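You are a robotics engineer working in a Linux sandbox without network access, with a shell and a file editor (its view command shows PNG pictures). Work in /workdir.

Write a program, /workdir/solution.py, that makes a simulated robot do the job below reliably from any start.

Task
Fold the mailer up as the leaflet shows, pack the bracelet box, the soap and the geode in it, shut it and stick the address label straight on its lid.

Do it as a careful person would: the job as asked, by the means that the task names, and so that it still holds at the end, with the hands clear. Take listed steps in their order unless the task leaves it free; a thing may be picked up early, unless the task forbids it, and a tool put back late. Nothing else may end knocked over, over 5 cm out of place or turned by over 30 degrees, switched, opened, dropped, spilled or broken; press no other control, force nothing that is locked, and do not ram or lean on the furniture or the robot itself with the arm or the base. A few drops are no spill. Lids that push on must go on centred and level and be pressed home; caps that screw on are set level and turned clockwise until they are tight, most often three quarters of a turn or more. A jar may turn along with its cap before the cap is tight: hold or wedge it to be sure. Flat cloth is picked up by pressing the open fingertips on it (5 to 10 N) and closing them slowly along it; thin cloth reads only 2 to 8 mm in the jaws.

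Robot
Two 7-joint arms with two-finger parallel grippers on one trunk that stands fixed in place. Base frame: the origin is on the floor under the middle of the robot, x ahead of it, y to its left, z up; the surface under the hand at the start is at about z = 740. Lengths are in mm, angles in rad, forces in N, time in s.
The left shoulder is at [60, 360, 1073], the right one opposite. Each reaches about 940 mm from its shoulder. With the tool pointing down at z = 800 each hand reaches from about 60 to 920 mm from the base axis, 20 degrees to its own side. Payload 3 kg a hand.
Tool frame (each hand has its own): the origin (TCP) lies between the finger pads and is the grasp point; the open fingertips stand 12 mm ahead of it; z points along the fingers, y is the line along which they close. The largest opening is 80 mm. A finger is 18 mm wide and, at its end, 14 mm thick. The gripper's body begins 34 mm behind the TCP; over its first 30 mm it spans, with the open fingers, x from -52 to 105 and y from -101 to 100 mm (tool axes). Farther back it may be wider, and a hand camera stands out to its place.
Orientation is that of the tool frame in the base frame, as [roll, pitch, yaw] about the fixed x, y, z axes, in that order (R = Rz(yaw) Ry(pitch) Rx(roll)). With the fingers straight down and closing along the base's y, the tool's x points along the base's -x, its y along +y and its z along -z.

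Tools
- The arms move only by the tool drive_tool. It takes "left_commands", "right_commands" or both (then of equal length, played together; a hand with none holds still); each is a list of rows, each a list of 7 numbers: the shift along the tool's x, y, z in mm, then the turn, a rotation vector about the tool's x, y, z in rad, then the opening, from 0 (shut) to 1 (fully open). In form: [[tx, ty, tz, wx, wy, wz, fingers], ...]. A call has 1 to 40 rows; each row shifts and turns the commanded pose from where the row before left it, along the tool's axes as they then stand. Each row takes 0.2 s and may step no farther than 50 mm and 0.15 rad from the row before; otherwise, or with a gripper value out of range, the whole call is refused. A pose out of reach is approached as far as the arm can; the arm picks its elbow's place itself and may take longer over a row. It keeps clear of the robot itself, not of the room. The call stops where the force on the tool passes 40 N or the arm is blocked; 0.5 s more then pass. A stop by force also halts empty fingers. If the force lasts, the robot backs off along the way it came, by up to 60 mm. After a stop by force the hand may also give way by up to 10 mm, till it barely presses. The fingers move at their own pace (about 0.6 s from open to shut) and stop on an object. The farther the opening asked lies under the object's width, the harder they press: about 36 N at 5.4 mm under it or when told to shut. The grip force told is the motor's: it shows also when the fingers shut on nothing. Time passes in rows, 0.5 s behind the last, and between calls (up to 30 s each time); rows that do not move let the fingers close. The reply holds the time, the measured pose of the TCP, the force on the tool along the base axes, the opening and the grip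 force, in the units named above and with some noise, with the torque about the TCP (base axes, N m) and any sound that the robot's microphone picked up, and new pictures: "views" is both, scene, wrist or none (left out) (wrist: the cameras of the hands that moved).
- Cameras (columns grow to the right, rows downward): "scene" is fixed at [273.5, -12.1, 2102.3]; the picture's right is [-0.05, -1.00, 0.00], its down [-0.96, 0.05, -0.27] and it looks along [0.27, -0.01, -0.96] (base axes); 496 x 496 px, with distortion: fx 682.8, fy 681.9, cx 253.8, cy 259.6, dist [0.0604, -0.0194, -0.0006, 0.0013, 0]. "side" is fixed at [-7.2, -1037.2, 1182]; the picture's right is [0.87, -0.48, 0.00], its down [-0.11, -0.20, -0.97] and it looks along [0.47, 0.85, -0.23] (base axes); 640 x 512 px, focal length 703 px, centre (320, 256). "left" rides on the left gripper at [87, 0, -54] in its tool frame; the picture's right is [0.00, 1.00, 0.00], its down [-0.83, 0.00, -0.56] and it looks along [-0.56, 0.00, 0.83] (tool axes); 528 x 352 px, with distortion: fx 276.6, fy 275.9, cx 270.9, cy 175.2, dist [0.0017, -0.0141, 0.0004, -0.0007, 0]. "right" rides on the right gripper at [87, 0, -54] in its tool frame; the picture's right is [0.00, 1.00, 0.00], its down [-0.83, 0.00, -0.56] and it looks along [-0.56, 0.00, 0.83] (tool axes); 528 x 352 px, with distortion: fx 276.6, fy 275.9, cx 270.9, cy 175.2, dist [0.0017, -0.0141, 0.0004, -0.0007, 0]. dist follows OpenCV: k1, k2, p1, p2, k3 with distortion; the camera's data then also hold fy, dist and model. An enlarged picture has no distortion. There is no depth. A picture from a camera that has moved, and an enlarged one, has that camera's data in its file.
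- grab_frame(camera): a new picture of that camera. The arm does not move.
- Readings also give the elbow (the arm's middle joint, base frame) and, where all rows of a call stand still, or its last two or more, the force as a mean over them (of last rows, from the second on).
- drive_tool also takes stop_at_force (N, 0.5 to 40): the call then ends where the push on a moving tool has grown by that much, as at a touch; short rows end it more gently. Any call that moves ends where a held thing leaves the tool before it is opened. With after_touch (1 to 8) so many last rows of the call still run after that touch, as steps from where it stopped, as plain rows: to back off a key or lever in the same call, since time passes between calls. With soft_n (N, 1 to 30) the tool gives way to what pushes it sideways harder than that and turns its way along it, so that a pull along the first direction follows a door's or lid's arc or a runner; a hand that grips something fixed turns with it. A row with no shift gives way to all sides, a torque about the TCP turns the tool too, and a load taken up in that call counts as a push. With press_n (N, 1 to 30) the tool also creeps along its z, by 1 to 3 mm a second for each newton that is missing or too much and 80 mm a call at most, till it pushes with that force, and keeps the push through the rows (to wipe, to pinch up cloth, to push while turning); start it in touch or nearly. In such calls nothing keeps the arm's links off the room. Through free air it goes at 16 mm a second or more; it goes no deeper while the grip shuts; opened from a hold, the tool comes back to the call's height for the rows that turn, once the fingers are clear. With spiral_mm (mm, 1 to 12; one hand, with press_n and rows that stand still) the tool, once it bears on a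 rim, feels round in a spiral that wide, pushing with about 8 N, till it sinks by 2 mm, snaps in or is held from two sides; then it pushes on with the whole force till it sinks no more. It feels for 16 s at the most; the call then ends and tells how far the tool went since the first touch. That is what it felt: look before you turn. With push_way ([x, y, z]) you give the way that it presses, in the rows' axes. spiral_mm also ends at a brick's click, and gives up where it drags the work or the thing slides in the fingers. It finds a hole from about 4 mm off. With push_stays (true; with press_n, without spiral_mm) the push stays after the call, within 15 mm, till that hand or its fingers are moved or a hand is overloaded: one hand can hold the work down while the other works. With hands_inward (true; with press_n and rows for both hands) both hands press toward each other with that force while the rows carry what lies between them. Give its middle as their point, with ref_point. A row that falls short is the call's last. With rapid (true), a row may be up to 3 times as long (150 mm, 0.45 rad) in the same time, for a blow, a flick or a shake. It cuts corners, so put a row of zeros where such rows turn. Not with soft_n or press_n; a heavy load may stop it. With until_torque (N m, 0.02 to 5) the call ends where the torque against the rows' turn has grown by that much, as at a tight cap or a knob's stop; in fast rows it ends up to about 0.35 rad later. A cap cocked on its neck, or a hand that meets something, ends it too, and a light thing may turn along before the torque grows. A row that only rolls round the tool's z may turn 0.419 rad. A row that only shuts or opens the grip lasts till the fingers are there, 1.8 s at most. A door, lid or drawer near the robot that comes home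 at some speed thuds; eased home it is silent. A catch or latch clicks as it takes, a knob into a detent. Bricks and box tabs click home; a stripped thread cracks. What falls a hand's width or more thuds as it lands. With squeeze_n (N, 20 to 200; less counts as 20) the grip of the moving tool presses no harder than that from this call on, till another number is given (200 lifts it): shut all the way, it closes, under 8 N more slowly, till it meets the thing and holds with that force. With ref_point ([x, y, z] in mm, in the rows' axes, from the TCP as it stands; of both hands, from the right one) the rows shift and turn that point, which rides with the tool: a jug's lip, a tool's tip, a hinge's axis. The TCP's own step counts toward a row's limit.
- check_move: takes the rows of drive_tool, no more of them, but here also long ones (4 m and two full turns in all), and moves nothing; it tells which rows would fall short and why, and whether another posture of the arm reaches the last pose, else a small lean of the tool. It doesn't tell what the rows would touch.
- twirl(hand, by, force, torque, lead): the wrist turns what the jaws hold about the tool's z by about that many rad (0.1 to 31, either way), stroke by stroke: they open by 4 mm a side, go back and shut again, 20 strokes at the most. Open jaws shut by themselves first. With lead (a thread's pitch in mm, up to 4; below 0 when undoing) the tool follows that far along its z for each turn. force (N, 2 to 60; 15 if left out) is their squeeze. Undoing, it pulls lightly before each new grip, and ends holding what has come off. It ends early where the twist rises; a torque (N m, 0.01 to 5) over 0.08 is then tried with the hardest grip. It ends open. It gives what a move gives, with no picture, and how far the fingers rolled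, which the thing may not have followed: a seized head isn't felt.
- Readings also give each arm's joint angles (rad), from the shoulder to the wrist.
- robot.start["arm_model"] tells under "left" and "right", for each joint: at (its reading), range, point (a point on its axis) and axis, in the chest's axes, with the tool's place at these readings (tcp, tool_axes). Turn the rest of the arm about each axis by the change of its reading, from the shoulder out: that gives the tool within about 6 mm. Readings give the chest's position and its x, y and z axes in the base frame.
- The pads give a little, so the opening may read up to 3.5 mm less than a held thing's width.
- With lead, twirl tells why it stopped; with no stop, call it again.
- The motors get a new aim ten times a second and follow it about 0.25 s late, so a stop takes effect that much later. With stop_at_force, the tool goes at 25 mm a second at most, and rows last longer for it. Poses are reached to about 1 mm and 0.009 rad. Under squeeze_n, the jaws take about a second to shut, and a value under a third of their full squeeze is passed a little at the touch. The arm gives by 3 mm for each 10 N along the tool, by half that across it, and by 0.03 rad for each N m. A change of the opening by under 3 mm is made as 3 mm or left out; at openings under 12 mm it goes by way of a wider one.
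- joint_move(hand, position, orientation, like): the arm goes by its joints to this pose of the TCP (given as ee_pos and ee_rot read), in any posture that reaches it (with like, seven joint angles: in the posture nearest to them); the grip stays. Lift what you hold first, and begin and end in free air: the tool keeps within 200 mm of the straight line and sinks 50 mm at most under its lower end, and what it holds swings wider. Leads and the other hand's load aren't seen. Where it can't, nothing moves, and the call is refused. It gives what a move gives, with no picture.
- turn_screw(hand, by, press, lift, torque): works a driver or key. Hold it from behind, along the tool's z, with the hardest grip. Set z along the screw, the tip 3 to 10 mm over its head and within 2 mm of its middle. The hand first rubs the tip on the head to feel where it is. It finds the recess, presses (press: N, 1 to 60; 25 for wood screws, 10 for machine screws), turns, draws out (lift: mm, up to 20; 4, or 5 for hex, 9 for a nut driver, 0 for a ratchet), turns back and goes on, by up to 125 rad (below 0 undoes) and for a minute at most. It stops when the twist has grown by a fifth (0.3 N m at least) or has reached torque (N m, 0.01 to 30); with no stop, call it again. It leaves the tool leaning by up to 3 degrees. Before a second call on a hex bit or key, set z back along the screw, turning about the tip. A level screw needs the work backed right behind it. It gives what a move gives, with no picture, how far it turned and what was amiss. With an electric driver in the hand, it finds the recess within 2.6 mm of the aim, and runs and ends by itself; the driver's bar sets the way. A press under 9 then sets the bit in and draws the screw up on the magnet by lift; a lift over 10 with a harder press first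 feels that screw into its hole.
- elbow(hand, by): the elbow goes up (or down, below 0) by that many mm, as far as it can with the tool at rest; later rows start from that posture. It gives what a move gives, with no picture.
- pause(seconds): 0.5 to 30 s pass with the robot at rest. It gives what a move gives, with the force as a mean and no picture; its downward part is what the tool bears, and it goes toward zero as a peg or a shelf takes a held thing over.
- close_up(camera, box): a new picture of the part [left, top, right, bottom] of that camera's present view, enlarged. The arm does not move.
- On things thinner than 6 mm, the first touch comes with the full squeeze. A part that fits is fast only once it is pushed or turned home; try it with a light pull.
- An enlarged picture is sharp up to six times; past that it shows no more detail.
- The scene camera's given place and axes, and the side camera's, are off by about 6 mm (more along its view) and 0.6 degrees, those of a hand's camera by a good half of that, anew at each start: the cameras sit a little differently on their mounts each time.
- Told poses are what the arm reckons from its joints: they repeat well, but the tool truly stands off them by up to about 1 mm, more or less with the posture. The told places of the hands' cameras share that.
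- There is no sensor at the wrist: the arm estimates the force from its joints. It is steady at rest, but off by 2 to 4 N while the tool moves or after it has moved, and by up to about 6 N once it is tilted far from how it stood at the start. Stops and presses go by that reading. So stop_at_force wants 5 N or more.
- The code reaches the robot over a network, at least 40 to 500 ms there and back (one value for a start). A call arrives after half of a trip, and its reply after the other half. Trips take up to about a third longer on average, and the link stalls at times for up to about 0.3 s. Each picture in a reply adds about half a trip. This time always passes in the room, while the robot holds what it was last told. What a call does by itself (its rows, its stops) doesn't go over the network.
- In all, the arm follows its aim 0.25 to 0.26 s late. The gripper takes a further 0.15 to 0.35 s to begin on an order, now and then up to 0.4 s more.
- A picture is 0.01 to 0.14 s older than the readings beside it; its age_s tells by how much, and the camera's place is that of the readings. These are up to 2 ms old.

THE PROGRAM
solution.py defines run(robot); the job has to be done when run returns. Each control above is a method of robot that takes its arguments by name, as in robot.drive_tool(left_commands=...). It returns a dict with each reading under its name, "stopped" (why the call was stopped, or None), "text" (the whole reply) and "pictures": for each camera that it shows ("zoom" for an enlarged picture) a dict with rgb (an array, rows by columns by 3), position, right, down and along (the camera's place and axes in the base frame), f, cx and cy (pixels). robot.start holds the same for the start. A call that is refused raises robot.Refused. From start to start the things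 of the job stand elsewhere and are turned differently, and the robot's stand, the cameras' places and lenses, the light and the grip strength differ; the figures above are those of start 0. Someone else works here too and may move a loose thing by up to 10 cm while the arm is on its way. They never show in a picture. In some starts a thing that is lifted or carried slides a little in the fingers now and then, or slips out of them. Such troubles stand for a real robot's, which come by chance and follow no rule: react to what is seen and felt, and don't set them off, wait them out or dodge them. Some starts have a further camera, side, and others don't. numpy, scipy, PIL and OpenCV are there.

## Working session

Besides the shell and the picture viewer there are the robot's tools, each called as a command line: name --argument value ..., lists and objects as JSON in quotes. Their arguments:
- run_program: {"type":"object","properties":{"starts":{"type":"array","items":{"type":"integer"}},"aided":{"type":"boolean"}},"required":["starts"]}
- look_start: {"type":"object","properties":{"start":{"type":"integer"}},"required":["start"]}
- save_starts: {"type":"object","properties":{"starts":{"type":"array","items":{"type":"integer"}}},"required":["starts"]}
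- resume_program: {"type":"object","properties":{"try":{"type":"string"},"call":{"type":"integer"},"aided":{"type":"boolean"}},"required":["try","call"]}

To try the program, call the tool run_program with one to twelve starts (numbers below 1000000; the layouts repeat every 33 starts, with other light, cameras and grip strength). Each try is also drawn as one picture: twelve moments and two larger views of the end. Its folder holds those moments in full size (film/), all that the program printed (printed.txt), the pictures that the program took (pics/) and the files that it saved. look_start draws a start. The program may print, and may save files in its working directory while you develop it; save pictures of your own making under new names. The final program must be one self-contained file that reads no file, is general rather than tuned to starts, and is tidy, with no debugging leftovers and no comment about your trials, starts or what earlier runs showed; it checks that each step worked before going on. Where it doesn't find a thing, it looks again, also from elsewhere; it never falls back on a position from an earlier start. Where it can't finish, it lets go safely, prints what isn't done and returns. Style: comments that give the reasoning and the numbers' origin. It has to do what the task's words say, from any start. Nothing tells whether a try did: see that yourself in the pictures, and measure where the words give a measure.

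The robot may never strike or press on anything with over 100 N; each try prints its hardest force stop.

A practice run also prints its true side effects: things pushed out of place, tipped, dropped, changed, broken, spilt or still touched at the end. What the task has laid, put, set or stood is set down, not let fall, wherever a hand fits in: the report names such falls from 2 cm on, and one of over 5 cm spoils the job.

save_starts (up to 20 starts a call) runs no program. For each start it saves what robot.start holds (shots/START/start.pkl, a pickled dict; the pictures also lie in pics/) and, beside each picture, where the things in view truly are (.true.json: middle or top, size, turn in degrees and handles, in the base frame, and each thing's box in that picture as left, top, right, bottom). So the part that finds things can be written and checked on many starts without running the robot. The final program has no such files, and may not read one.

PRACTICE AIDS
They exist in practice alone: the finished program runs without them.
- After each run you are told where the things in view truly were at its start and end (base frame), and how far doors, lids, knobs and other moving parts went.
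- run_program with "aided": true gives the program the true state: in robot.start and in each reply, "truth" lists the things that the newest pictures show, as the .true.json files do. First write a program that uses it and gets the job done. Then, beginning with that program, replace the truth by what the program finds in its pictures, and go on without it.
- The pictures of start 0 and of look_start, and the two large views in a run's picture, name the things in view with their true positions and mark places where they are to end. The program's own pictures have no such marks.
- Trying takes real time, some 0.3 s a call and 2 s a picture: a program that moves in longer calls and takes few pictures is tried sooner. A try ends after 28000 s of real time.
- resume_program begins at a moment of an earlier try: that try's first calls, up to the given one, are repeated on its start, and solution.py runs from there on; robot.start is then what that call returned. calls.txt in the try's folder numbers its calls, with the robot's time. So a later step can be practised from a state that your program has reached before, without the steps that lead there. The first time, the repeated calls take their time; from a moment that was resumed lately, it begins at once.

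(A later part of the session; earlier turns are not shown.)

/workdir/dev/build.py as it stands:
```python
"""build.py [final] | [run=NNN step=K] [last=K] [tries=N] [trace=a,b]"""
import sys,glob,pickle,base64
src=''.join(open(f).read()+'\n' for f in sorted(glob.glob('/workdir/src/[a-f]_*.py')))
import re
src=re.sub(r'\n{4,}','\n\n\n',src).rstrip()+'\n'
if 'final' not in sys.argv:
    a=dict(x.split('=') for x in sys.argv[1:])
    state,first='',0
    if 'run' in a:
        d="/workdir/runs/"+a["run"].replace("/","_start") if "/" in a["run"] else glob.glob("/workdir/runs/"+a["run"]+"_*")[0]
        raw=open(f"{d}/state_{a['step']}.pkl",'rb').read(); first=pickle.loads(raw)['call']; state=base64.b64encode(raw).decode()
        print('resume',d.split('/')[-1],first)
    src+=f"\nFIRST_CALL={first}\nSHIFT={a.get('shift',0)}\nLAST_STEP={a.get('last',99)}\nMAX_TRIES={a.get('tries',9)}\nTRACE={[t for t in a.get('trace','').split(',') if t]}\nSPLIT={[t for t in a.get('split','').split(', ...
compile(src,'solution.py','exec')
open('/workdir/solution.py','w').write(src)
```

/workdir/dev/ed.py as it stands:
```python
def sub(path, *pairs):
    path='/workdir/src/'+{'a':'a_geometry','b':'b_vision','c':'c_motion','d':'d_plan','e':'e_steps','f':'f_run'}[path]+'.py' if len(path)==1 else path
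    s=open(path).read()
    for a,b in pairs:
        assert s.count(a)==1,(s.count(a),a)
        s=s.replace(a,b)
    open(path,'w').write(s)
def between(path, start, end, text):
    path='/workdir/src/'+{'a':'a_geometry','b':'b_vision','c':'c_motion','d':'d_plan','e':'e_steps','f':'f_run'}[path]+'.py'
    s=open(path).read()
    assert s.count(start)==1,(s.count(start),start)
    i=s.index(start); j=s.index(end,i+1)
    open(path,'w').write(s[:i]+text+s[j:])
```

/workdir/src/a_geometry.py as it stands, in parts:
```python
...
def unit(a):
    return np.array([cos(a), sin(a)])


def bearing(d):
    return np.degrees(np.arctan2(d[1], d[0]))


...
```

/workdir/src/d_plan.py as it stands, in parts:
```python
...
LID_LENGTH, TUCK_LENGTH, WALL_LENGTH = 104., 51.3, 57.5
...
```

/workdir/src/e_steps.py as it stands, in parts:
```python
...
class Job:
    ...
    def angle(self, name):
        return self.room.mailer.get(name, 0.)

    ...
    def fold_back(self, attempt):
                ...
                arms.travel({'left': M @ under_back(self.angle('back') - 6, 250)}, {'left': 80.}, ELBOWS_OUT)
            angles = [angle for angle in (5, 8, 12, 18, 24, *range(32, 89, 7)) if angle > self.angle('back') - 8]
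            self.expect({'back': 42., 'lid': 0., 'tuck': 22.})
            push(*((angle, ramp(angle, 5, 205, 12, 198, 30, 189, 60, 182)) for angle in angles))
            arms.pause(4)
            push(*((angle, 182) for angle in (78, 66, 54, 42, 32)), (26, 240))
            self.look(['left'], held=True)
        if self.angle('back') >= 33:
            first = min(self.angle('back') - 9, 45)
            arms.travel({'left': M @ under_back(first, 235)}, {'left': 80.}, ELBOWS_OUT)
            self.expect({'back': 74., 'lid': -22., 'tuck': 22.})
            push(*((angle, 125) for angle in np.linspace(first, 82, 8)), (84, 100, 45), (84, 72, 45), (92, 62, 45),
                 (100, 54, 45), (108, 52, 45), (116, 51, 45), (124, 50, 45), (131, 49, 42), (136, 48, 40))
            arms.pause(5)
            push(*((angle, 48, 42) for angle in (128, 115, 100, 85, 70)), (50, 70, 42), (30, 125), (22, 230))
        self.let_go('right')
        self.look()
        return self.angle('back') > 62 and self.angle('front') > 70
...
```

resume_program --try "092_start8" --call 240

```text
start 8: the program ran to its end; ended at 480 s after 16 calls; force stops 0; side effects: mailer right inner is still touched; picture: runs/094_start8/film.png
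truly, at the start (base frame, mm): mailer middle [670.0, -34.0, 742.0], turned 10.0 degrees; bracelet box middle [496.0, 378.0, 749.0], turned -161.0 degrees; mailer inside top [669.0, -30.0, 743.0], turned 10.0 degrees; soap middle [595.0, 311.0, 749.0], turned -37.0 degrees; geode middle [727.0, 355.0, 749.0], turned -80.0 degrees; address label middle [522.0, -299.0, 815.0], turned -102.0 degrees; label feeder middle [580.0, -311.0, 777.0], turned -102.0 degrees; mailer tuck flap middle [626.0, 205.0, 741.0], turned to 0.0 degrees (shut 90.0, open 0.0); mailer left lid wing middle [539.0, 110.0, 742.0], turned to -0.0 degrees (shut 90.0, open 0.0); mailer left front ear middle [573.0, -134.0, 742.0], turned to -0.0 degrees (shut 90.0, open 0.0); mailer lid middle [640.0, 128.0, 742.0], turned to 0.0 degrees (shut 90.0, open 0.0); mailer left outer wall middle [549.0, -56.0, 742.0], turned to -0.0 degrees (shut 90.0, open 0.0); mailer left wall top middle [518.0, -62.0, 742.0], turned to -0.0 degrees (shut 90.0, open 0.0); mailer left inner wall middle [486.0, -67.0, 742.0], turned to -0.0 degrees (shut 90.0, open 0.0); mailer front wall middle [685.0, -115.0, 742.0], turned to -0.0 degrees (shut 90.0, open 0.0); mailer left back ear middle [543.0, 26.0, 742.0], turned to -0.0 degrees (shut 90.0, open 0.0)
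truly, at the end (base frame, mm): mailer middle [571.0, 201.0, 742.0], turned -90.0 degrees; bracelet box middle [682.0, 485.0, 749.0], turned -90.0 degrees; mailer inside top [575.0, 201.0, 743.0], turned -90.0 degrees; soap middle [750.0, 594.0, 749.0], turned 180.0 degrees; geode middle [750.0, 376.0, 749.0], turned 171.0 degrees; address label middle [522.0, -299.0, 815.0], turned -102.0 degrees; mailer right inner wall middle [570.0, 15.0, 741.0], turned to 0.3 degrees (shut 90.0, open 0.0); mailer right wall top middle [570.0, 46.0, 741.0], turned to -0.3 degrees (shut 90.0, open 0.0); mailer right outer wall middle [571.0, 79.0, 742.0], turned to -0.0 degrees (shut 90.0, open 0.0); mailer right front ear middle [535.0, 109.0, 773.0], turned to 82.9 degrees (shut 90.0, open 0.0); mailer right back ear middle [614.0, 108.0, 776.0], turned to 80.9 degrees (shut 90.0, open 0.0); mailer right lid wing middle [679.0, 98.0, 838.0], turned to 0.0 degrees (shut 90.0, open 0.0); mailer front wall middle [512.0, 201.0, 770.0], turned to 79.6 degrees (shut 90.0, open 0.0); mailer back wall middle [636.0, 201.0, 768.0], turned to 67.4 degrees (shut 90.0, open 0.0); mailer lid middle [679.0, 201.0, 837.0], turned to -14.2 degrees (shut 90.0, open 0.0); mailer left lid wing middle [679.0, 304.0, 838.0], turned to 0.1 degrees (shut 90.0, open 0.0)
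truly, parts that move: mailer tuck flap turns from 90 (shut) to 0 (open) degrees: 0 at the start, 0 to 21.1 on the way, 21.1 at the end; mailer left lid wing turns from 90 (shut) to 0 (open) degrees: -0 at the start, -0 to 0.1 on the way, 0.1 at the end; mailer left front ear turns from 90 (shut) to 0 (open) degrees: -0 at the start, -1 to -0 on the way, -1 at the end; mailer lid turns from 90 (shut) to 0 (open) degrees: 0 at the start, -14.2 to 0 on the way, -14.2 at the end; mailer left outer wall turns from 90 (shut) to 0 (open) degrees: -0 at the start, -0 to -0 on the way, 0 at the end; mailer left wall top turns from 90 (shut) to 0 (open) degrees: -0 at the start, -0.4 to -0 on the way, -0.4 at the end; mailer left inner wall turns from 90 (shut) to 0 (open) degrees: -0 at the start, -0 to 0.3 on the way, 0.3 at the end; mailer front wall turns from 90 (shut) to 0 (open) degrees: -0 at the start, -0 to 79.6 on the way, 79.6 at the end
[-1.1  1.1  1.2  1.9  2.3 -0.6 -3.1] 213.53768489518876
[-0.2 -0.1  0.1  2.3  0.2  1.  -1.6] -1.4081951543078428
```

```bash
cd /workdir; python3 - <<'EOF'
exec(open('/workdir/dev/ed.py').read())
sub('e',("            first = min(self.angle('back') - 9, 45)\n",
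"""            nose = WALL_LENGTH * unit(self.angle('back')) + LID_LENGTH * unit(self.angle('back') + self.angle('lid'))
            first = min(bearing(nose) - 9, 45)
"""))
EOF
python3 dev/build.py
```

```text
(no output)
```

run_program --starts '[3,4,5,8,10,12,13,15]' --aided true

```text
start 3: the program ran to its end; ended at 1242 s after 751 calls; force stops 1, the hardest at 40 N; side effects: none; picture: runs/095_start3/film.png
truly, at the start (base frame, mm): mailer middle [609.0, -110.0, 742.0], turned 108.0 degrees; bracelet box middle [742.0, 90.0, 749.0], turned -124.0 degrees; mailer inside top [606.0, -111.0, 743.0], turned 108.0 degrees; soap middle [738.0, 262.0, 749.0], turned 123.0 degrees; geode middle [556.0, 249.0, 749.0], turned 148.0 degrees; address label middle [691.0, -420.0, 815.0], turned -53.0 degrees; mailer left lid wing middle [483.0, -258.0, 742.0], turned to -0.0 degrees (shut 90.0, open 0.0); mailer left back ear middle [566.0, -243.0, 742.0], turned to -0.0 degrees (shut 90.0, open 0.0); mailer lid middle [453.0, -160.0, 742.0], turned to -0.0 degrees (shut 90.0, open 0.0); mailer tuck flap middle [378.0, -183.0, 741.0], turned to 0.0 degrees (shut 90.0, open 0.0); mailer back wall middle [530.0, -135.0, 742.0], turned to -0.0 degrees (shut 90.0, open 0.0); mailer right inner wall middle [553.0, 68.0, 742.0], turned to -0.0 degrees (shut 90.0, open 0.0); mailer left outer wall middle [646.0, -227.0, 742.0], turned to -0.0 degrees (shut 90.0, open 0.0); mailer left wall top middle [656.0, -258.0, 742.0], turned to -0.0 degrees (shut 90.0, open 0.0); mailer left inner wall middle [666.0, -288.0, 742.0], turned to -0.0 degrees (shut 90.0, open 0.0); mailer right wall top middle [563.0, 37.0, 742.0], turned to -0.0 degrees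 (shut 90.0, open 0.0)
truly, at the end (base frame, mm): mailer middle [543.0, 0.0, 741.0], turned -90.0 degrees; bracelet box middle [544.0, 45.0, 752.0], turned -91.0 degrees; mailer inside top [547.0, 0.0, 743.0], turned -90.0 degrees; soap middle [571.0, -21.0, 752.0], turned -180.0 degrees; geode middle [524.0, -25.0, 752.0], turned -8.0 degrees; address label middle [544.0, -11.0, 799.0], turned -91.0 degrees; mailer right wall top middle [542.0, -90.0, 799.0], turned to 92.4 degrees (shut 90.0, open 0.0); mailer left wall top middle [543.0, 90.0, 800.0], turned to 90.1 degrees (shut 90.0, open 0.0); mailer right front ear middle [512.0, -90.0, 769.0], turned to 89.5 degrees (shut 90.0, open 0.0); mailer right lid wing middle [543.0, -82.0, 776.0], turned to 88.9 degrees (shut 90.0, open 0.0); mailer left front ear middle [513.0, 91.0, 769.0], turned to 89.5 degrees (shut 90.0, open 0.0); mailer right outer wall middle [542.0, -93.0, 771.0], turned to 89.5 degrees (shut 90.0, open 0.0); mailer left lid wing middle [544.0, 83.0, 776.0], turned to 88.9 degrees (shut 90.0, open 0.0); mailer left outer wall middle [543.0, 94.0, 771.0], turned to 89.5 degrees (shut 90.0, open 0.0); mailer right inner wall middle [542.0, -86.0, 771.0], turned to 86.9 degrees (shut 90.0, open 0.0); mailer left inner wall middle [543.0, 87.0, 771.0], turned to 89.2 degrees (shut 90.0, open 0.0)
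truly, parts that move: mailer left lid wing turns from 90 (shut) to 0 (open) degrees: -0 at the start, -4.9 to 152.3 on the way, 88.9 at the end; mailer left back ear turns from 90 (shut) to 0 (open) degrees: -0 at the start, -0 to 139.2 on the way, 89.5 at the end; mailer lid turns from 90 (shut) to 0 (open) degrees: -0 at the start, -42.1 to 91.5 on the way, 91.3 at the end; mailer tuck flap turns from 90 (shut) to 0 (open) degrees: 0 at the start, -0.1 to 142.5 on the way, 88 at the end; mailer back wall turns from 90 (shut) to 0 (open) degrees: -0 at the start, -0 to 131.6 on the way, 91.1 at the end; mailer right inner wall turns from 90 (shut) to 0 (open) degrees: -0 at the start, -0 to 100 on the way, 86.9 at the end; mailer left outer wall turns from 90 (shut) to 0 (open) degrees: -0 at the start, -0 to 90.4 on the way, 89.5 at the end; mailer left wall top turns from 90 (shut) to 0 (open) degrees: -0 at the start, -0.4 to 98.5 on the way, 90.1 at the end
clear the ground: the thing slipped out of the fingers
roll the right wall: stopped in row 3 (left hand): the force on the tool passed its limit at 40 N (the readings are from after the stop); the commanded pose is now the measured one
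ALL DONE
751 calls, 1241 s, real 1406 s

start 4: the program ran to its end; ended at 955 s after 488 calls; force stops 2, the hardest at 44 N; side effects: none; picture: runs/095_start4/film.png
truly, at the start (base frame, mm): mailer middle [425.0, 66.0, 742.0], turned -63.0 degrees; bracelet box middle [429.0, 374.0, 749.0], turned -98.0 degrees; mailer inside top [429.0, 68.0, 743.0], turned -63.0 degrees; soap middle [588.0, 177.0, 752.0], turned -74.0 degrees; geode middle [702.0, 224.0, 749.0], turned 25.0 degrees; address label middle [394.0, -357.0, 815.0], turned -80.0 degrees; mailer right inner wall middle [511.0, -99.0, 742.0], turned to -0.0 degrees (shut 90.0, open 0.0); mailer right wall top middle [497.0, -71.0, 742.0], turned to -0.0 degrees (shut 90.0, open 0.0); mailer right outer wall middle [482.0, -43.0, 742.0], turned to -0.0 degrees (shut 90.0, open 0.0); mailer right back ear middle [550.0, 3.0, 741.0], turned to 0.0 degrees (shut 90.0, open 0.0); leaflet middle [810.0, -45.0, 873.0], turned -85.0 degrees; mailer right front ear middle [405.0, -72.0, 742.0], turned to -0.0 degrees (shut 90.0, open 0.0); mailer right lid wing middle [619.0, 51.0, 741.0], turned to 0.0 degrees (shut 90.0, open 0.0); label feeder middle [453.0, -347.0, 777.0], turned -80.0 degrees; mailer back wall middle [499.0, 104.0, 741.0], turned to -0.0 degrees (shut 90.0, open 0.0); mailer left lid wing middle [524.0, 234.0, 741.0], turned to 0.0 degrees (shut 90.0, open 0.0)
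truly, at the end (base frame, mm): mailer middle [490.0, 181.0, 777.0], turned -89.0 degrees; bracelet box middle [591.0, 440.0, 749.0], turned -90.0 degrees; mailer inside top [494.0, 182.0, 775.0], turned -89.0 degrees; soap middle [380.0, 472.0, 749.0], turned -180.0 degrees; geode middle [655.0, 550.0, 749.0], turned -9.0 degrees; address label middle [394.0, -357.0, 815.0], turned -80.0 degrees; mailer right inner wall middle [540.0, 66.0, 830.0], turned to 83.5 degrees (shut 90.0, open 0.0); mailer right front ear middle [486.0, 88.0, 823.0], turned to 83.0 degrees (shut 90.0, open 0.0); mailer right wall top middle [524.0, 49.0, 812.0], turned to -4.1 degrees (shut 90.0, open 0.0); mailer left inner wall middle [515.0, 358.0, 810.0], turned to 1.1 degrees (shut 90.0, open 0.0); mailer front wall middle [465.0, 181.0, 837.0], turned to 80.6 degrees (shut 90.0, open 0.0); mailer left front ear middle [482.0, 274.0, 823.0], turned to 83.0 degrees (shut 90.0, open 0.0); mailer left wall top middle [504.0, 331.0, 797.0], turned to 6.3 degrees (shut 90.0, open 0.0); mailer right outer wall middle [508.0, 70.0, 794.0], turned to 50.3 degrees (shut 90.0, open 0.0); mailer left outer wall middle [496.0, 301.0, 786.0], turned to 25.3 degrees (shut 90.0, open 0.0); mailer right back ear middle [546.0, 90.0, 775.0], turned to 82.8 degrees (shut 90.0, open 0.0)
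truly, parts that move: mailer right inner wall turns from 90 (shut) to 0 (open) degrees: -0 at the start, -0 to 144.2 on the way, 83.5 at the end; mailer right wall top turns from 90 (shut) to 0 (open) degrees: -0 at the start, -29.6 to 98.7 on the way, -4.1 at the end; mailer right outer wall turns from 90 (shut) to 0 (open) degrees: -0 at the start, -0.2 to 90.4 on the way, 50.3 at the end; mailer right back ear turns from 90 (shut) to 0 (open) degrees: 0 at the start, 0 to 141.6 on the way, 82.8 at the end; mailer right front ear turns from 90 (shut) to 0 (open) degrees: -0 at the start, -6.7 to 141.8 on the way, 83 at the end; mailer right lid wing turns from 90 (shut) to 0 (open) degrees: 0 at the start, -0.1 to 0.1 on the way, -0.1 at the end; mailer back wall turns from 90 (shut) to 0 (open) degrees: -0 at the start, -0 to 133.4 on the way, 87.6 at the end; mailer left lid wing turns from 90 (shut) to 0 (open) degrees: 0 at the start, -5 to 0.1 on the way, -1.4 at the end
roll the right wall: stopped in row 1 (left hand): the force on the tool passed its limit at 40 N (the readings are from after the stop); the commanded pose is now the measured one
roll the right wall: stopped in row 12 (right hand): the force on the tool passed its limit at 44 N (the readings are from after the stop); the commanded pose is now the measured one
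roll the right wall: the mailer is not seen as it should be
roll the right wall: the mailer is not seen as it should be
roll the right wall: the mailer is not seen as it should be
FAILED at 10 roll the right wall
488 calls, 954 s, real 1021 s

start 5: the program ran to its end; ended at 1238 s after 727 calls; force stops 0; side effects: none; picture: runs/095_start5/film.png
truly, at the start (base frame, mm): mailer middle [522.0, -21.0, 742.0], turned -102.0 degrees; bracelet box middle [432.0, 194.0, 749.0], turned 152.0 degrees; mailer inside top [525.0, -22.0, 743.0], turned -102.0 degrees; soap middle [559.0, 336.0, 749.0], turned 66.0 degrees; geode middle [591.0, 200.0, 751.0], turned -64.0 degrees; address label middle [607.0, -365.0, 815.0], turned -90.0 degrees; mailer left inner wall middle [560.0, 162.0, 741.0], turned to -0.0 degrees (shut 90.0, open 0.0); mailer left wall top middle [553.0, 131.0, 742.0], turned to -0.0 degrees (shut 90.0, open 0.0); label feeder middle [667.0, -365.0, 777.0], turned -90.0 degrees; mailer left front ear middle [465.0, 107.0, 742.0], turned to -0.0 degrees (shut 90.0, open 0.0); mailer left outer wall middle [547.0, 99.0, 742.0], turned to 0.0 degrees (shut 90.0, open 0.0); mailer right back ear middle [578.0, -149.0, 741.0], turned to 0.0 degrees (shut 90.0, open 0.0); mailer right inner wall middle [483.0, -204.0, 742.0], turned to -0.0 degrees (shut 90.0, open 0.0); mailer right wall top middle [490.0, -173.0, 742.0], turned to -0.0 degrees (shut 90.0, open 0.0); mailer right lid wing middle [662.0, -156.0, 741.0], turned to 0.0 degrees (shut 90.0, open 0.0); mailer right outer wall middle [496.0, -141.0, 742.0], turned to -0.0 degrees (shut 90.0, open 0.0)
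truly, at the end (base frame, mm): mailer middle [522.0, 34.0, 741.0], turned -92.0 degrees; bracelet box middle [524.0, 78.0, 752.0], turned 88.0 degrees; mailer inside top [526.0, 34.0, 743.0], turned -92.0 degrees; soap middle [551.0, 13.0, 752.0], turned -2.0 degrees; geode middle [505.0, 11.0, 752.0], turned 166.0 degrees; address label middle [523.0, 23.0, 799.0], turned -91.0 degrees; mailer right wall top middle [520.0, -56.0, 799.0], turned to 92.0 degrees (shut 90.0, open 0.0); mailer left wall top middle [525.0, 125.0, 799.0], turned to 92.5 degrees (shut 90.0, open 0.0); mailer right lid wing middle [521.0, -48.0, 776.0], turned to 88.9 degrees (shut 90.0, open 0.0); mailer right front ear middle [490.0, -55.0, 769.0], turned to 89.5 degrees (shut 90.0, open 0.0); mailer right outer wall middle [520.0, -59.0, 771.0], turned to 89.5 degrees (shut 90.0, open 0.0); mailer left front ear middle [494.0, 125.0, 769.0], turned to 89.5 degrees (shut 90.0, open 0.0); mailer left lid wing middle [525.0, 117.0, 776.0], turned to 88.9 degrees (shut 90.0, open 0.0); mailer right inner wall middle [520.0, -52.0, 771.0], turned to 87.3 degrees (shut 90.0, open 0.0); mailer left outer wall middle [525.0, 128.0, 771.0], turned to 89.5 degrees (shut 90.0, open 0.0); mailer left inner wall middle [525.0, 121.0, 771.0], turned to 86.8 degrees (shut 90.0, open 0.0)
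truly, parts that move: mailer left inner wall turns from 90 (shut) to 0 (open) degrees: -0 at the start, -0 to 107.6 on the way, 86.8 at the end; mailer left wall top turns from 90 (shut) to 0 (open) degrees: -0 at the start, -0.4 to 98.7 on the way, 92.5 at the end; mailer left front ear turns from 90 (shut) to 0 (open) degrees: -0 at the start, -7.2 to 141.6 on the way, 89.5 at the end; mailer left outer wall turns from 90 (shut) to 0 (open) degrees: 0 at the start, 0 to 90.4 on the way, 89.5 at the end; mailer right back ear turns from 90 (shut) to 0 (open) degrees: 0 at the start, 0 to 140 on the way, 89.5 at the end; mailer right inner wall turns from 90 (shut) to 0 (open) degrees: -0 at the start, -0 to 107.7 on the way, 87.3 at the end; mailer right wall top turns from 90 (shut) to 0 (open) degrees: -0 at the start, -0.3 to 99 on the way, 92 at the end; mailer right lid wing turns from 90 (shut) to 0 (open) degrees: 0 at the start, 0 to 150.3 on the way, 88.9 at the end
ALL DONE
727 calls, 1237 s, real 1375 s

start 8: the program ran to its end; ended at 1074 s after 577 calls; force stops 3, the hardest at 40 N; side effects: none; picture: runs/095_start8/film.png
truly, at the start (base frame, mm): mailer middle [670.0, -34.0, 742.0], turned 10.0 degrees; bracelet box middle [496.0, 378.0, 749.0], turned -161.0 degrees; mailer inside top [669.0, -30.0, 743.0], turned 10.0 degrees; soap middle [595.0, 311.0, 749.0], turned -37.0 degrees; geode middle [727.0, 355.0, 749.0], turned -80.0 degrees; address label middle [522.0, -299.0, 815.0], turned -102.0 degrees; label feeder middle [580.0, -311.0, 777.0], turned -102.0 degrees; mailer tuck flap middle [626.0, 205.0, 741.0], turned to 0.0 degrees (shut 90.0, open 0.0); mailer left lid wing middle [539.0, 110.0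, 742.0], turned to -0.0 degrees (shut 90.0, open 0.0); mailer left front ear middle [573.0, -134.0, 742.0], turned to -0.0 degrees (shut 90.0, open 0.0); mailer lid middle [640.0, 128.0, 742.0], turned to 0.0 degrees (shut 90.0, open 0.0); mailer left outer wall middle [549.0, -56.0, 742.0], turned to -0.0 degrees (shut 90.0, open 0.0); mailer left wall top middle [518.0, -62.0, 742.0], turned to -0.0 degrees (shut 90.0, open 0.0); mailer left inner wall middle [486.0, -67.0, 742.0], turned to -0.0 degrees (shut 90.0, open 0.0); mailer front wall middle [685.0, -115.0, 742.0], turned to -0.0 degrees (shut 90.0, open 0.0); mailer left back ear middle [543.0, 26.0, 742.0], turned to -0.0 degrees (shut 90.0, open 0.0)
truly, at the end (base frame, mm): mailer middle [695.0, 222.0, 741.0], turned -98.0 degrees; bracelet box middle [687.0, 475.0, 749.0], turned -90.0 degrees; mailer inside top [699.0, 221.0, 743.0], turned -98.0 degrees; soap middle [745.0, 591.0, 749.0], turned 179.0 degrees; geode middle [760.0, 365.0, 749.0], turned 171.0 degrees; address label middle [522.0, -299.0, 815.0], turned -102.0 degrees; mailer tuck flap middle [717.0, 219.0, 919.0], turned to 46.2 degrees (shut 90.0, open 0.0); mailer right lid wing middle [712.0, 128.0, 850.0], turned to 65.3 degrees (shut 90.0, open 0.0); mailer left lid wing middle [758.0, 317.0, 852.0], turned to -1.2 degrees (shut 90.0, open 0.0); mailer left wall top middle [707.0, 311.0, 800.0], turned to 89.0 degrees (shut 90.0, open 0.0); mailer right wall top middle [683.0, 132.0, 799.0], turned to 93.7 degrees (shut 90.0, open 0.0); mailer left front ear middle [677.0, 315.0, 769.0], turned to 89.5 degrees (shut 90.0, open 0.0); mailer lid middle [743.0, 215.0, 852.0], turned to 7.2 degrees (shut 90.0, open 0.0); mailer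 right front ear middle [653.0, 137.0, 769.0], turned to 89.5 degrees (shut 90.0, open 0.0); mailer left outer wall middle [708.0, 314.0, 771.0], turned to 89.5 degrees (shut 90.0, open 0.0); mailer right outer wall middle [682.0, 129.0, 771.0], turned to 89.5 degrees (shut 90.0, open 0.0)
truly, parts that move: mailer tuck flap turns from 90 (shut) to 0 (open) degrees: 0 at the start, 0 to 98.3 on the way, 46.2 at the end; mailer left lid wing turns from 90 (shut) to 0 (open) degrees: -0 at the start, -5.2 to 0.9 on the way, -1.2 at the end; mailer left front ear turns from 90 (shut) to 0 (open) degrees: -0 at the start, -5 to 142.4 on the way, 89.5 at the end; mailer lid turns from 90 (shut) to 0 (open) degrees: 0 at the start, -41.5 to 29.7 on the way, 7.2 at the end; mailer left outer wall turns from 90 (shut) to 0 (open) degrees: -0 at the start, -0.5 to 90.4 on the way, 89.5 at the end; mailer left wall top turns from 90 (shut) to 0 (open) degrees: -0 at the start, -0.3 to 98.9 on the way, 89 at the end; mailer left inner wall turns from 90 (shut) to 0 (open) degrees: -0 at the start, -2 to 108.2 on the way, 90.3 at the end; mailer front wall turns from 90 (shut) to 0 (open) degrees: -0 at the start, -0 to 137.2 on the way, 89.8 at the end
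roll the right wall: stopped in row 1 (left hand): the force on the tool passed its limit at 40 N (the readings are from after the stop); the commanded pose is now the measured one
roll the left wall: the right hand did not reach its place
roll the left wall: not right yet
press the side walls home: not right yet
press the side walls home: not right yet
press the side walls home: not right yet
FAILED at 12 press the side walls home
577 calls, 1074 s, real 1162 s

start 10: the program ran to its end; ended at 1259 s after 705 calls; force stops 0; side effects: none; picture: runs/095_start10/film.png
truly, at the start (base frame, mm): mailer middle [602.0, 75.0, 741.0], turned -100.0 degrees; bracelet box middle [529.0, 468.0, 749.0], turned 21.0 degrees; mailer inside top [606.0, 74.0, 743.0], turned -100.0 degrees; soap middle [704.0, 350.0, 749.0], turned 118.0 degrees; geode middle [805.0, 279.0, 749.0], turned -82.0 degrees; address label middle [742.0, -193.0, 815.0], turned -129.0 degrees; mailer right front ear middle [502.0, -23.0, 741.0], turned to -0.0 degrees (shut 90.0, open 0.0); mailer right inner wall middle [570.0, -109.0, 741.0], turned to 0.0 degrees (shut 90.0, open 0.0); mailer right wall top middle [575.0, -78.0, 741.0], turned to 0.0 degrees (shut 90.0, open 0.0); mailer right outer wall middle [581.0, -46.0, 741.0], turned to -0.0 degrees (shut 90.0, open 0.0); mailer front wall middle [520.0, 89.0, 741.0], turned to 0.0 degrees (shut 90.0, open 0.0); mailer right back ear middle [663.0, -51.0, 741.0], turned to 0.0 degrees (shut 90.0, open 0.0); mailer left inner wall middle [634.0, 258.0, 741.0], turned to 0.0 degrees (shut 90.0, open 0.0); mailer left wall top middle [628.0, 227.0, 741.0], turned to 0.0 degrees (shut 90.0, open 0.0); mailer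 left front ear middle [541.0, 200.0, 741.0], turned to -0.0 degrees (shut 90.0, open 0.0); red candle middle [619.0, 704.0, 774.0], turned -90.0 degrees
truly, at the end (base frame, mm): mailer middle [552.0, 31.0, 741.0], turned -88.0 degrees; bracelet box middle [550.0, 73.0, 752.0], turned 92.0 degrees; mailer inside top [556.0, 31.0, 743.0], turned -88.0 degrees; soap middle [581.0, 11.0, 752.0], turned 1.0 degrees; geode middle [533.0, 5.0, 752.0], turned 11.0 degrees; address label middle [553.0, 20.0, 799.0], turned -88.0 degrees; mailer left wall top middle [549.0, 121.0, 799.0], turned to 91.5 degrees (shut 90.0, open 0.0); mailer right wall top middle [554.0, -59.0, 799.0], turned to 91.8 degrees (shut 90.0, open 0.0); mailer left lid wing middle [550.0, 113.0, 776.0], turned to 88.9 degrees (shut 90.0, open 0.0); mailer left front ear middle [519.0, 120.0, 769.0], turned to 89.5 degrees (shut 90.0, open 0.0); mailer right front ear middle [524.0, -60.0, 769.0], turned to 89.5 degrees (shut 90.0, open 0.0); mailer left outer wall middle [549.0, 125.0, 771.0], turned to 89.5 degrees (shut 90.0, open 0.0); mailer right lid wing middle [555.0, -51.0, 776.0], turned to 88.9 degrees (shut 90.0, open 0.0); mailer right outer wall middle [554.0, -62.0, 771.0], turned to 89.5 degrees (shut 90.0, open 0.0); mailer left inner wall middle [549.0, 117.0, 771.0], turned to 87.8 degrees (shut 90.0, open 0.0); mailer right inner wall middle [554.0, -55.0, 771.0], turned to 87.5 degrees (shut 90.0, open 0.0)
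truly, parts that move: mailer right front ear turns from 90 (shut) to 0 (open) degrees: -0 at the start, -6.7 to 141.4 on the way, 89.5 at the end; mailer right inner wall turns from 90 (shut) to 0 (open) degrees: 0 at the start, 0 to 105.7 on the way, 87.5 at the end; mailer right wall top turns from 90 (shut) to 0 (open) degrees: 0 at the start, -0.3 to 99.2 on the way, 91.8 at the end; mailer right outer wall turns from 90 (shut) to 0 (open) degrees: -0 at the start, -0 to 90.4 on the way, 89.5 at the end; mailer front wall turns from 90 (shut) to 0 (open) degrees: 0 at the start, 0 to 138 on the way, 89.4 at the end; mailer right back ear turns from 90 (shut) to 0 (open) degrees: 0 at the start, 0 to 141 on the way, 89.5 at the end; mailer left inner wall turns from 90 (shut) to 0 (open) degrees: 0 at the start, 0 to 106.6 on the way, 87.8 at the end; mailer left wall top turns from 90 (shut) to 0 (open) degrees: 0 at the start, -0.4 to 99 on the way, 91.5 at the end
ALL DONE
705 calls, 1258 s, real 1402 s

start 12: the program ran to its end; ended at 1113 s after 567 calls; force stops 4, the hardest at 52 N; side effects: none; picture: runs/095_start12/film.png
truly, at the start (base frame, mm): mailer middle [523.0, -6.0, 742.0], turned -117.0 degrees; bracelet box middle [411.0, 269.0, 749.0], turned -81.0 degrees; mailer inside top [526.0, -8.0, 743.0], turned -117.0 degrees; soap middle [521.0, 308.0, 749.0], turned -27.0 degrees; geode middle [655.0, 153.0, 752.0], turned -61.0 degrees; address label middle [597.0, -401.0, 815.0], turned -81.0 degrees; mailer right back ear middle [544.0, -144.0, 741.0], turned to 0.0 degrees (shut 90.0, open 0.0); mailer left inner wall middle [607.0, 160.0, 742.0], turned to 0.0 degrees (shut 90.0, open 0.0); mailer right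 lid wing middle [623.0, -173.0, 741.0], turned to 0.0 degrees (shut 90.0, open 0.0); mailer left front ear middle [501.0, 132.0, 742.0], turned to -0.0 degrees (shut 90.0, open 0.0); red candle middle [519.0, 554.0, 774.0], turned -90.0 degrees; mailer right outer wall middle [467.0, -115.0, 742.0], turned to -0.0 degrees (shut 90.0, open 0.0); mailer back wall middle [597.0, -44.0, 741.0], turned to 0.0 degrees (shut 90.0, open 0.0); mailer left wall top middle [592.0, 132.0, 742.0], turned to -0.0 degrees (shut 90.0, open 0.0); mailer right wall top middle [453.0, -144.0, 742.0], turned to -0.0 degrees (shut 90.0, open 0.0); mailer lid middle [669.0, -80.0, 741.0], turned to -0.0 degrees (shut 90.0, open 0.0)
truly, at the end (base frame, mm): mailer middle [517.0, 66.0, 741.0], turned -97.0 degrees; bracelet box middle [637.0, 485.0, 749.0], turned -90.0 degrees; mailer inside top [521.0, 66.0, 743.0], turned -97.0 degrees; soap middle [631.0, 355.0, 749.0], turned 179.0 degrees; geode middle [736.0, 312.0, 749.0], turned 179.0 degrees; address label middle [597.0, -401.0, 815.0], turned -81.0 degrees; mailer right lid wing middle [540.0, -26.0, 852.0], turned to 71.2 degrees (shut 90.0, open 0.0); mailer tuck flap middle [562.0, 61.0, 928.0], turned to 19.4 degrees (shut 90.0, open 0.0); mailer left lid wing middle [584.0, 162.0, 853.0], turned to -1.4 degrees (shut 90.0, open 0.0); mailer left wall top middle [528.0, 156.0, 799.0], turned to 92.9 degrees (shut 90.0, open 0.0); mailer right wall top middle [506.0, -23.0, 800.0], turned to 88.9 degrees (shut 90.0, open 0.0); mailer lid middle [571.0, 60.0, 852.0], turned to 0.5 degrees (shut 90.0, open 0.0); mailer left front ear middle [498.0, 159.0, 769.0], turned to 89.5 degrees (shut 90.0, open 0.0); mailer left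 outer wall middle [529.0, 159.0, 771.0], turned to 89.5 degrees (shut 90.0, open 0.0); mailer left inner wall middle [528.0, 152.0, 771.0], turned to 86.4 degrees (shut 90.0, open 0.0); mailer right outer wall middle [505.0, -27.0, 771.0], turned to 89.5 degrees (shut 90.0, open 0.0)
truly, parts that move: mailer right back ear turns from 90 (shut) to 0 (open) degrees: 0 at the start, 0 to 139.8 on the way, 89.5 at the end; mailer left inner wall turns from 90 (shut) to 0 (open) degrees: 0 at the start, 0 to 109.7 on the way, 86.4 at the end; mailer right lid wing turns from 90 (shut) to 0 (open) degrees: 0 at the start, 0 to 82.9 on the way, 71.2 at the end; mailer left front ear turns from 90 (shut) to 0 (open) degrees: -0 at the start, -8.5 to 142.7 on the way, 89.5 at the end; mailer right outer wall turns from 90 (shut) to 0 (open) degrees: -0 at the start, -1.9 to 90.4 on the way, 89.5 at the end; mailer back wall turns from 90 (shut) to 0 (open) degrees: 0 at the start, 0 to 132.9 on the way, 89.6 at the end; mailer left wall top turns from 90 (shut) to 0 (open) degrees: -0 at the start, -0.4 to 99.3 on the way, 92.9 at the end; mailer right wall top turns from 90 (shut) to 0 (open) degrees: -0 at the start, -0.4 to 99.2 on the way, 88.9 at the end
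raise the side flaps: stopped in row 5 (right hand): the force on the tool passed its limit at 40 N (the readings are from after the stop); the commanded pose is now the measured one
roll the right wall: stopped in row 1 (left hand): the force on the tool passed its limit at 40 N (the readings are from after the stop); the commanded pose is now the measured one
roll the left wall: the right hand did not reach its place
roll the left wall: stopped in row 1 (left hand): the force on the tool passed its limit at 43 N (the readings are from after the stop); the commanded pose is now the measured one
roll the left wall: stopped in row 1 (left hand): the force on the tool passed its limit at 52 N (the readings are from after the stop); the commanded pose is now the measured one
FAILED at 11 roll the left wall
567 calls, 1111 s, real 1178 s

start 13: the program ran to its end; ended at 1352 s after 698 calls; force stops 0; side effects: none; picture: runs/095_start13/film.png
truly, at the start (base frame, mm): mailer middle [595.0, 83.0, 741.0], turned -90.0 degrees; bracelet box middle [712.0, 391.0, 749.0], turned 57.0 degrees; mailer inside top [599.0, 83.0, 743.0], turned -90.0 degrees; soap middle [858.0, 266.0, 749.0], turned 78.0 degrees; geode middle [574.0, 291.0, 752.0], turned 157.0 degrees; address label middle [699.0, -288.0, 815.0], turned -112.0 degrees; mailer right inner wall middle [593.0, -103.0, 741.0], turned to 0.0 degrees (shut 90.0, open 0.0); mailer right wall top middle [594.0, -72.0, 741.0], turned to 0.0 degrees (shut 90.0, open 0.0); mailer right front ear middle [512.0, -30.0, 741.0], turned to 0.0 degrees (shut 90.0, open 0.0); mailer right outer wall middle [594.0, -39.0, 741.0], turned to 0.0 degrees (shut 90.0, open 0.0); mailer right back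 ear middle [676.0, -31.0, 741.0], turned to 0.0 degrees (shut 90.0, open 0.0); mailer front wall middle [512.0, 84.0, 741.0], turned to -0.0 degrees (shut 90.0, open 0.0); mailer back wall middle [678.0, 83.0, 741.0], turned to -0.0 degrees (shut 90.0, open 0.0); mailer right lid wing middle [759.0, -21.0, 741.0], turned to 0.0 degrees (shut 90.0, open 0.0); mailer left inner wall middle [597.0, 270.0, 741.0], turned to 0.0 degrees (shut 90.0, open 0.0); mailer left wall top middle [596.0, 238.0, 741.0], turned to -0.0 degrees (shut 90.0, open 0.0)
truly, at the end (base frame, mm): mailer middle [584.0, 112.0, 741.0], turned -91.0 degrees; bracelet box middle [585.0, 155.0, 752.0], turned 90.0 degrees; mailer inside top [588.0, 112.0, 743.0], turned -91.0 degrees; soap middle [612.0, 89.0, 752.0], turned 0.0 degrees; geode middle [567.0, 88.0, 752.0], turned 13.0 degrees; address label middle [584.0, 101.0, 799.0], turned -89.0 degrees; mailer left wall top middle [585.0, 203.0, 799.0], turned to 90.8 degrees (shut 90.0, open 0.0); mailer right wall top middle [583.0, 22.0, 800.0], turned to 88.4 degrees (shut 90.0, open 0.0); mailer left front ear middle [554.0, 203.0, 769.0], turned to 89.5 degrees (shut 90.0, open 0.0); mailer left lid wing middle [585.0, 195.0, 776.0], turned to 89.2 degrees (shut 90.0, open 0.0); mailer right front ear middle [552.0, 23.0, 769.0], turned to 89.5 degrees (shut 90.0, open 0.0); mailer left outer wall middle [585.0, 206.0, 771.0], turned to 89.5 degrees (shut 90.0, open 0.0); mailer right lid wing middle [584.0, 30.0, 776.0], turned to 89.2 degrees (shut 90.0, open 0.0); mailer right outer wall middle [583.0, 19.0, 771.0], turned to 89.5 degrees (shut 90.0, open 0.0); mailer left inner wall middle [585.0, 199.0, 771.0], turned to 88.5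 degrees (shut 90.0, open 0.0); mailer right inner wall middle [583.0, 26.0, 771.0], turned to 90.9 degrees (shut 90.0, open 0.0)
truly, parts that move: mailer right inner wall turns from 90 (shut) to 0 (open) degrees: 0 at the start, 0 to 109.9 on the way, 90.9 at the end; mailer right wall top turns from 90 (shut) to 0 (open) degrees: 0 at the start, -0.3 to 98.9 on the way, 88.4 at the end; mailer right front ear turns from 90 (shut) to 0 (open) degrees: 0 at the start, -4.5 to 142.5 on the way, 89.5 at the end; mailer right outer wall turns from 90 (shut) to 0 (open) degrees: 0 at the start, 0 to 90.4 on the way, 89.5 at the end; mailer right back ear turns from 90 (shut) to 0 (open) degrees: 0 at the start, 0 to 142.6 on the way, 89.5 at the end; mailer front wall turns from 90 (shut) to 0 (open) degrees: -0 at the start, -0.2 to 136.9 on the way, 89.4 at the end; mailer back wall turns from 90 (shut) to 0 (open) degrees: -0 at the start, -0 to 133.8 on the way, 91.1 at the end; mailer right lid wing turns from 90 (shut) to 0 (open) degrees: 0 at the start, -0.2 to 152.4 on the way, 89.2 at the end
ALL DONE
698 calls, 1350 s, real 1454 s

start 15: the program ran to its end; ended at 1511 s after 799 calls; force stops 1, the hardest at 40 N; side effects: none; picture: runs/095_start15/film.png
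truly, at the start (base frame, mm): mailer middle [482.0, 2.0, 741.0], turned -95.0 degrees; bracelet box middle [462.0, 344.0, 749.0], turned -49.0 degrees; mailer inside top [486.0, 2.0, 743.0], turned -95.0 degrees; soap middle [594.0, 325.0, 749.0], turned -165.0 degrees; geode middle [785.0, 190.0, 749.0], turned -77.0 degrees; address label middle [591.0, -388.0, 815.0], turned -59.0 degrees; mailer right wall top middle [468.0, -152.0, 741.0], turned to 0.0 degrees (shut 90.0, open 0.0); mailer right outer wall middle [471.0, -120.0, 741.0], turned to -0.0 degrees (shut 90.0, open 0.0); mailer right inner wall middle [466.0, -184.0, 741.0], turned to 0.0 degrees (shut 90.0, open 0.0); mailer right back ear middle [553.0, -119.0, 741.0], turned to 0.0 degrees (shut 90.0, open 0.0); mailer right front ear middle [391.0, -104.0, 741.0], turned to -0.0 degrees (shut 90.0, open 0.0); mailer right lid wing middle [637.0, -116.0, 741.0], turned to 0.0 degrees (shut 90.0, open 0.0); mailer left inner wall middle [499.0, 188.0, 741.0], turned to 0.0 degrees (shut 90.0, open 0.0); mailer back wall middle [565.0, -5.0, 741.0], turned to -0.0 degrees (shut 90.0, open 0.0); mailer front wall middle [400.0, 9.0, 741.0], turned to 0.0 degrees (shut 90.0, open 0.0); mailer left wall top middle [496.0, 156.0, 741.0], turned to 0.0 degrees (shut 90.0, open 0.0)
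truly, at the end (base frame, mm): mailer middle [536.0, 41.0, 741.0], turned -89.0 degrees; bracelet box middle [536.0, 86.0, 752.0], turned -89.0 degrees; mailer inside top [540.0, 41.0, 743.0], turned -89.0 degrees; soap middle [565.0, 20.0, 752.0], turned -180.0 degrees; geode middle [519.0, 16.0, 752.0], turned 177.0 degrees; address label middle [537.0, 27.0, 799.0], turned -89.0 degrees; mailer left wall top middle [535.0, 131.0, 799.0], turned to 90.7 degrees (shut 90.0, open 0.0); mailer right wall top middle [537.0, -50.0, 800.0], turned to 88.7 degrees (shut 90.0, open 0.0); mailer left front ear middle [505.0, 130.0, 769.0], turned to 89.5 degrees (shut 90.0, open 0.0); mailer right front ear middle [506.0, -50.0, 769.0], turned to 89.5 degrees (shut 90.0, open 0.0); mailer left lid wing middle [536.0, 123.0, 776.0], turned to 88.9 degrees (shut 90.0, open 0.0); mailer right lid wing middle [538.0, -42.0, 776.0], turned to 88.9 degrees (shut 90.0, open 0.0); mailer left outer wall middle [535.0, 134.0, 771.0], turned to 89.5 degrees (shut 90.0, open 0.0); mailer right outer wall middle [537.0, -53.0, 771.0], turned to 89.5 degrees (shut 90.0, open 0.0); mailer left inner wall middle [535.0, 127.0, 771.0], turned to 88.6 degrees (shut 90.0, open 0.0); mailer right inner wall middle [537.0, -46.0, 771.0], turned to 90.6 degrees (shut 90.0, open 0.0)
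truly, parts that move: mailer right wall top turns from 90 (shut) to 0 (open) degrees: 0 at the start, -0.4 to 98.9 on the way, 88.7 at the end; mailer right outer wall turns from 90 (shut) to 0 (open) degrees: -0 at the start, -0 to 90.4 on the way, 89.5 at the end; mailer right inner wall turns from 90 (shut) to 0 (open) degrees: 0 at the start, 0 to 111.3 on the way, 90.6 at the end; mailer right back ear turns from 90 (shut) to 0 (open) degrees: 0 at the start, 0 to 139.8 on the way, 89.5 at the end; mailer right front ear turns from 90 (shut) to 0 (open) degrees: -0 at the start, -8.1 to 142 on the way, 89.5 at the end; mailer right lid wing turns from 90 (shut) to 0 (open) degrees: 0 at the start, -1.2 to 149.8 on the way, 88.9 at the end; mailer left inner wall turns from 90 (shut) to 0 (open) degrees: 0 at the start, 0 to 107.5 on the way, 88.6 at the end; mailer back wall turns from 90 (shut) to 0 (open) degrees: -0 at the start, -0 to 132.6 on the way, 91.1 at the end
clear the ground: the thing slipped out of the fingers
clear the ground: the geode slipped out of the fingers
roll the right wall: stopped in row 1 (left hand): the force on the tool passed its limit at 40 N (the readings are from after the stop); the commanded pose is now the measured one
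ALL DONE
799 calls, 1510 s, real 1624 s
```

```bash
cd /workdir; for s in 3 4 8 12 15; do echo "--- $s"; awk '/==== 10 /{f=1} f{print} f&&/TROUBLE/{exit}' runs/095_start$s/log.txt | grep -v "grab_frame\|close_up" | sed -E 's/roll_side:|hold:|draw_ears:|<lambda>:[0-9]+>//g; s/the force on the tool.*//; s/  +/ /g' | cut -c1-150 | tail -n 13; done; grep -n "def roll_side\|def draw_ears\|def ease" runs/095_start4/solution.py
```

```text
--- 3
346 609s 1800>1777>1568 land 7 |l [537.7 125.7 811.8] F[ 0 0 14] o79.8 e96
347 610s 1800>1781 move 3 |l [535.5 125.7 811.5] F[-2 0 16] o71.5
348 612s 1800>1781 move 3 |l [534.4 125.7 810.3] F[-1 -1 20] o61.4
349 613s 1800>1781 move 3 |l [533.1 125.8 808.6] F[ 2 -1 19] o52.5
350 614s 1800>1781 move 3 |l [531.5 125.9 806.7] F[ 1 -1 22] o44.9
352 619s 1804 travel 21 |r [ 522.6 -247.8 779.4] F[2 2 3] o79.4 e10
353 620s 1804 travel joint_move |r [ 522.4 -247.8 779.6] F[2 1 1] o79.4 e15
354 621s 1804 travel joint_move |r [ 522.9 -247.8 780.2] F[2 1 0] o79.4 e55
355 622s 1804 travel joint_move |r [ 523.3 -247.6 780.2] F[1 1 2] o79.4 e90
356 624s 1805 move 3 |r [ 523.8 -218.2 779.9] F[3 2 1] o79.4
357 628s 1806 move 22 |r [523.3 -71.9 810.3] F[ 2 -2 2] o79.2 e98
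358 630s 1817 move 3 |r [523.5 -70.1 809. ] F[2 2 3] o60.1 STOP stopped in row 3 (left hand): 
 TROUBLE stopped in row 3 (left hand): 
--- 4
372 738s 1804 travel joint_move |r [463.5 -89.8 781. ] F[ 2 -2 0] o79.6 e26
373 740s 1804 travel joint_move |r [463.3 -90.1 781.3] F[ 0 -1 1] o79.6 e61
374 741s 1804 travel joint_move |r [462.9 -89.9 782. ] F[1 2 0] o79.6 e88
375 743s 1805 move 4 |r [464.6 -60.1 780.3] F[0 0 0] o79.6
376 748s 1806 move 21 |r [465.4 84.9 810.1] F[ 0 -2 4] o79.4 e87
377 749s 1817 move 3 |r [465.4 94.1 803.6] F[ 0 -1 2] o60.1
378 751s 1817 move 2 |r [465.6 99.5 805.2] F[ 1 -2 3] o48.2
379 752s 1817 move 2 |r [465.6 104.1 807.5] F[ 0 -3 2] o38.5
380 755s 1818 move 12 |r [465.5 110.4 769.5] F[1 0 2] o38.3 e28
381 757s 1819>ease:1574 move 3 |l [475.3 281.2 808.4] F[1 0 6] o43.3
382 759s 1820 move 1 |r [465.5 104. 769.1] F[2 2 0] o27.1
383 760s 1824 move 1 |r [466.3 95.5 771. ] F[0 2 0] o9.2 STOP stopped in row 1 (left hand): 
 TROUBLE stopped in row 1 (left hand): 
--- 8
331 625s 1804 travel joint_move |r [567.6 -74.8 780.6] F[ 0 -1 0] o80.0 e9
332 626s 1804 travel joint_move |r [567.6 -74.9 780.8] F[-2 0 0] o80.0 e50
333 628s 1804 travel joint_move |r [567.4 -75.1 781.4] F[-2 0 0] o80.0 e92
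334 629s 1805 move 4 |r [567.7 -45.3 780.1] F[-1 -1 2] o79.8
335 634s 1806 move 21 |r [566.3 101.5 810. ] F[ 0 -1 2] o80.0 e89
336 635s 1817 move 3 |r [566.1 110.5 803.8] F[0 2 2] o65.5
337 636s 1817 move 2 |r [565. 116. 805.4] F[-2 0 3] o48.1
338 638s 1817 move 2 |r [566. 120.4 807.2] F[0 0 2] o38.2
339 641s 1818 move 12 |r [565.9 126.7 768.2] F[-2 1 1] o38.2 e32
340 643s 1819>ease:1574 move 3 |l [575. 295.7 809.1] F[-1 2 5] o44.1
341 644s 1820 move 1 |r [566.2 120.5 768.3] F[0 1 1] o28.5
342 645s 1824 move 1 |r [566.9 115.6 769.8] F[ 0 -3 2] o9.1 STOP stopped in row 1 (left hand): 
 TROUBLE stopped in row 1 (left hand): 
--- 12
399 823s 1804 travel joint_move |r [ 489.3 -238.1 778.7] F[ 1 -2 0] o79.7 e23
400 824s 1804 travel joint_move |r [ 489.5 -238.4 778.3] F[ 0 -1 1] o79.7 e57
401 826s 1804 travel joint_move |r [ 489.9 -238.8 778.1] F[ 0 -1 1] o79.7 e85
402 827s 1805 move 4 |r [ 489.3 -208. 780.1] F[ 1 -3 1] o79.4
403 832s 1806 move 22 |r [489.2 -61.6 809.9] F[ 1 -4 4] o79.4 e97
404 834s 1817 move 3 |r [489.4 -52.4 803.6] F[ 0 -1 3] o62.0
405 835s 1817 move 2 |r [489.3 -47.1 806.1] F[ 0 -2 2] o49.9
406 836s 1817 move 2 |r [489.5 -42.8 808.8] F[ 1 -3 0] o37.8
407 840s 1818 move 12 |r [489.3 -35.9 770.8] F[0 0 4] o37.8 e19
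408 841s 1819>ease:1574 move 3 |l [500.1 135.7 807.5] F[-3 2 8] o44.3
409 843s 1820 move 1 |r [489.5 -42.7 770. ] F[0 3 0] o26.4
410 844s 1824 move 1 |r [489.6 -49.6 772.1] F[ 0 -1 0] o9.3 STOP stopped in row 1 (left hand): 
 TROUBLE stopped in row 1 (left hand): 
--- 15
372 753s 1804 travel joint_move |r [ 511.4 -199.1 781.3] F[ 0 2 -2] o80.0 e18
373 754s 1804 travel joint_move |r [ 511. -199.4 781.8] F[ 0 3 -2] o80.0 e56
374 756s 1804 travel joint_move |r [ 510.6 -199.9 782.3] F[ 0 2 -2] o80.0 e88
375 758s 1805 move 4 |r [ 512.9 -168.3 781.5] F[-2 -3 0] o79.5
376 762s 1806 move 21 |r [512.8 -22. 809.4] F[ 0 -1 0] o79.8 e93
377 764s 1817 move 3 |r [512.2 -13.1 803.3] F[-1 1 1] o59.8
378 766s 1817 move 2 |r [513.1 -7.2 805.4] F[-1 1 -1] o48.1
379 767s 1817 move 2 |r [512.7 -3.2 807.7] F[ 1 1 -2] o38.2
380 770s 1818 move 12 |r [512.5 3.6 769.9] F[0 2 2] o38.2 e23
381 772s 1819>ease:1574 move 3 |l [522. 175.3 807.5] F[-4 1 9] o43.5
382 773s 1820 move 1 |r [512.8 -3.2 769.4] F[ 0 4 -1] o25.9
383 775s 1824 move 1 |r [513.6 -9.2 771.1] F[ 1 0 -1] o9.2 STOP stopped in row 1 (left hand): 
 TROUBLE stopped in row 1 (left hand): 
1572:    def ease(self, hand, dz):
1767:    def draw_ears(self, s):
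1784:    def roll_side(self, s):
```

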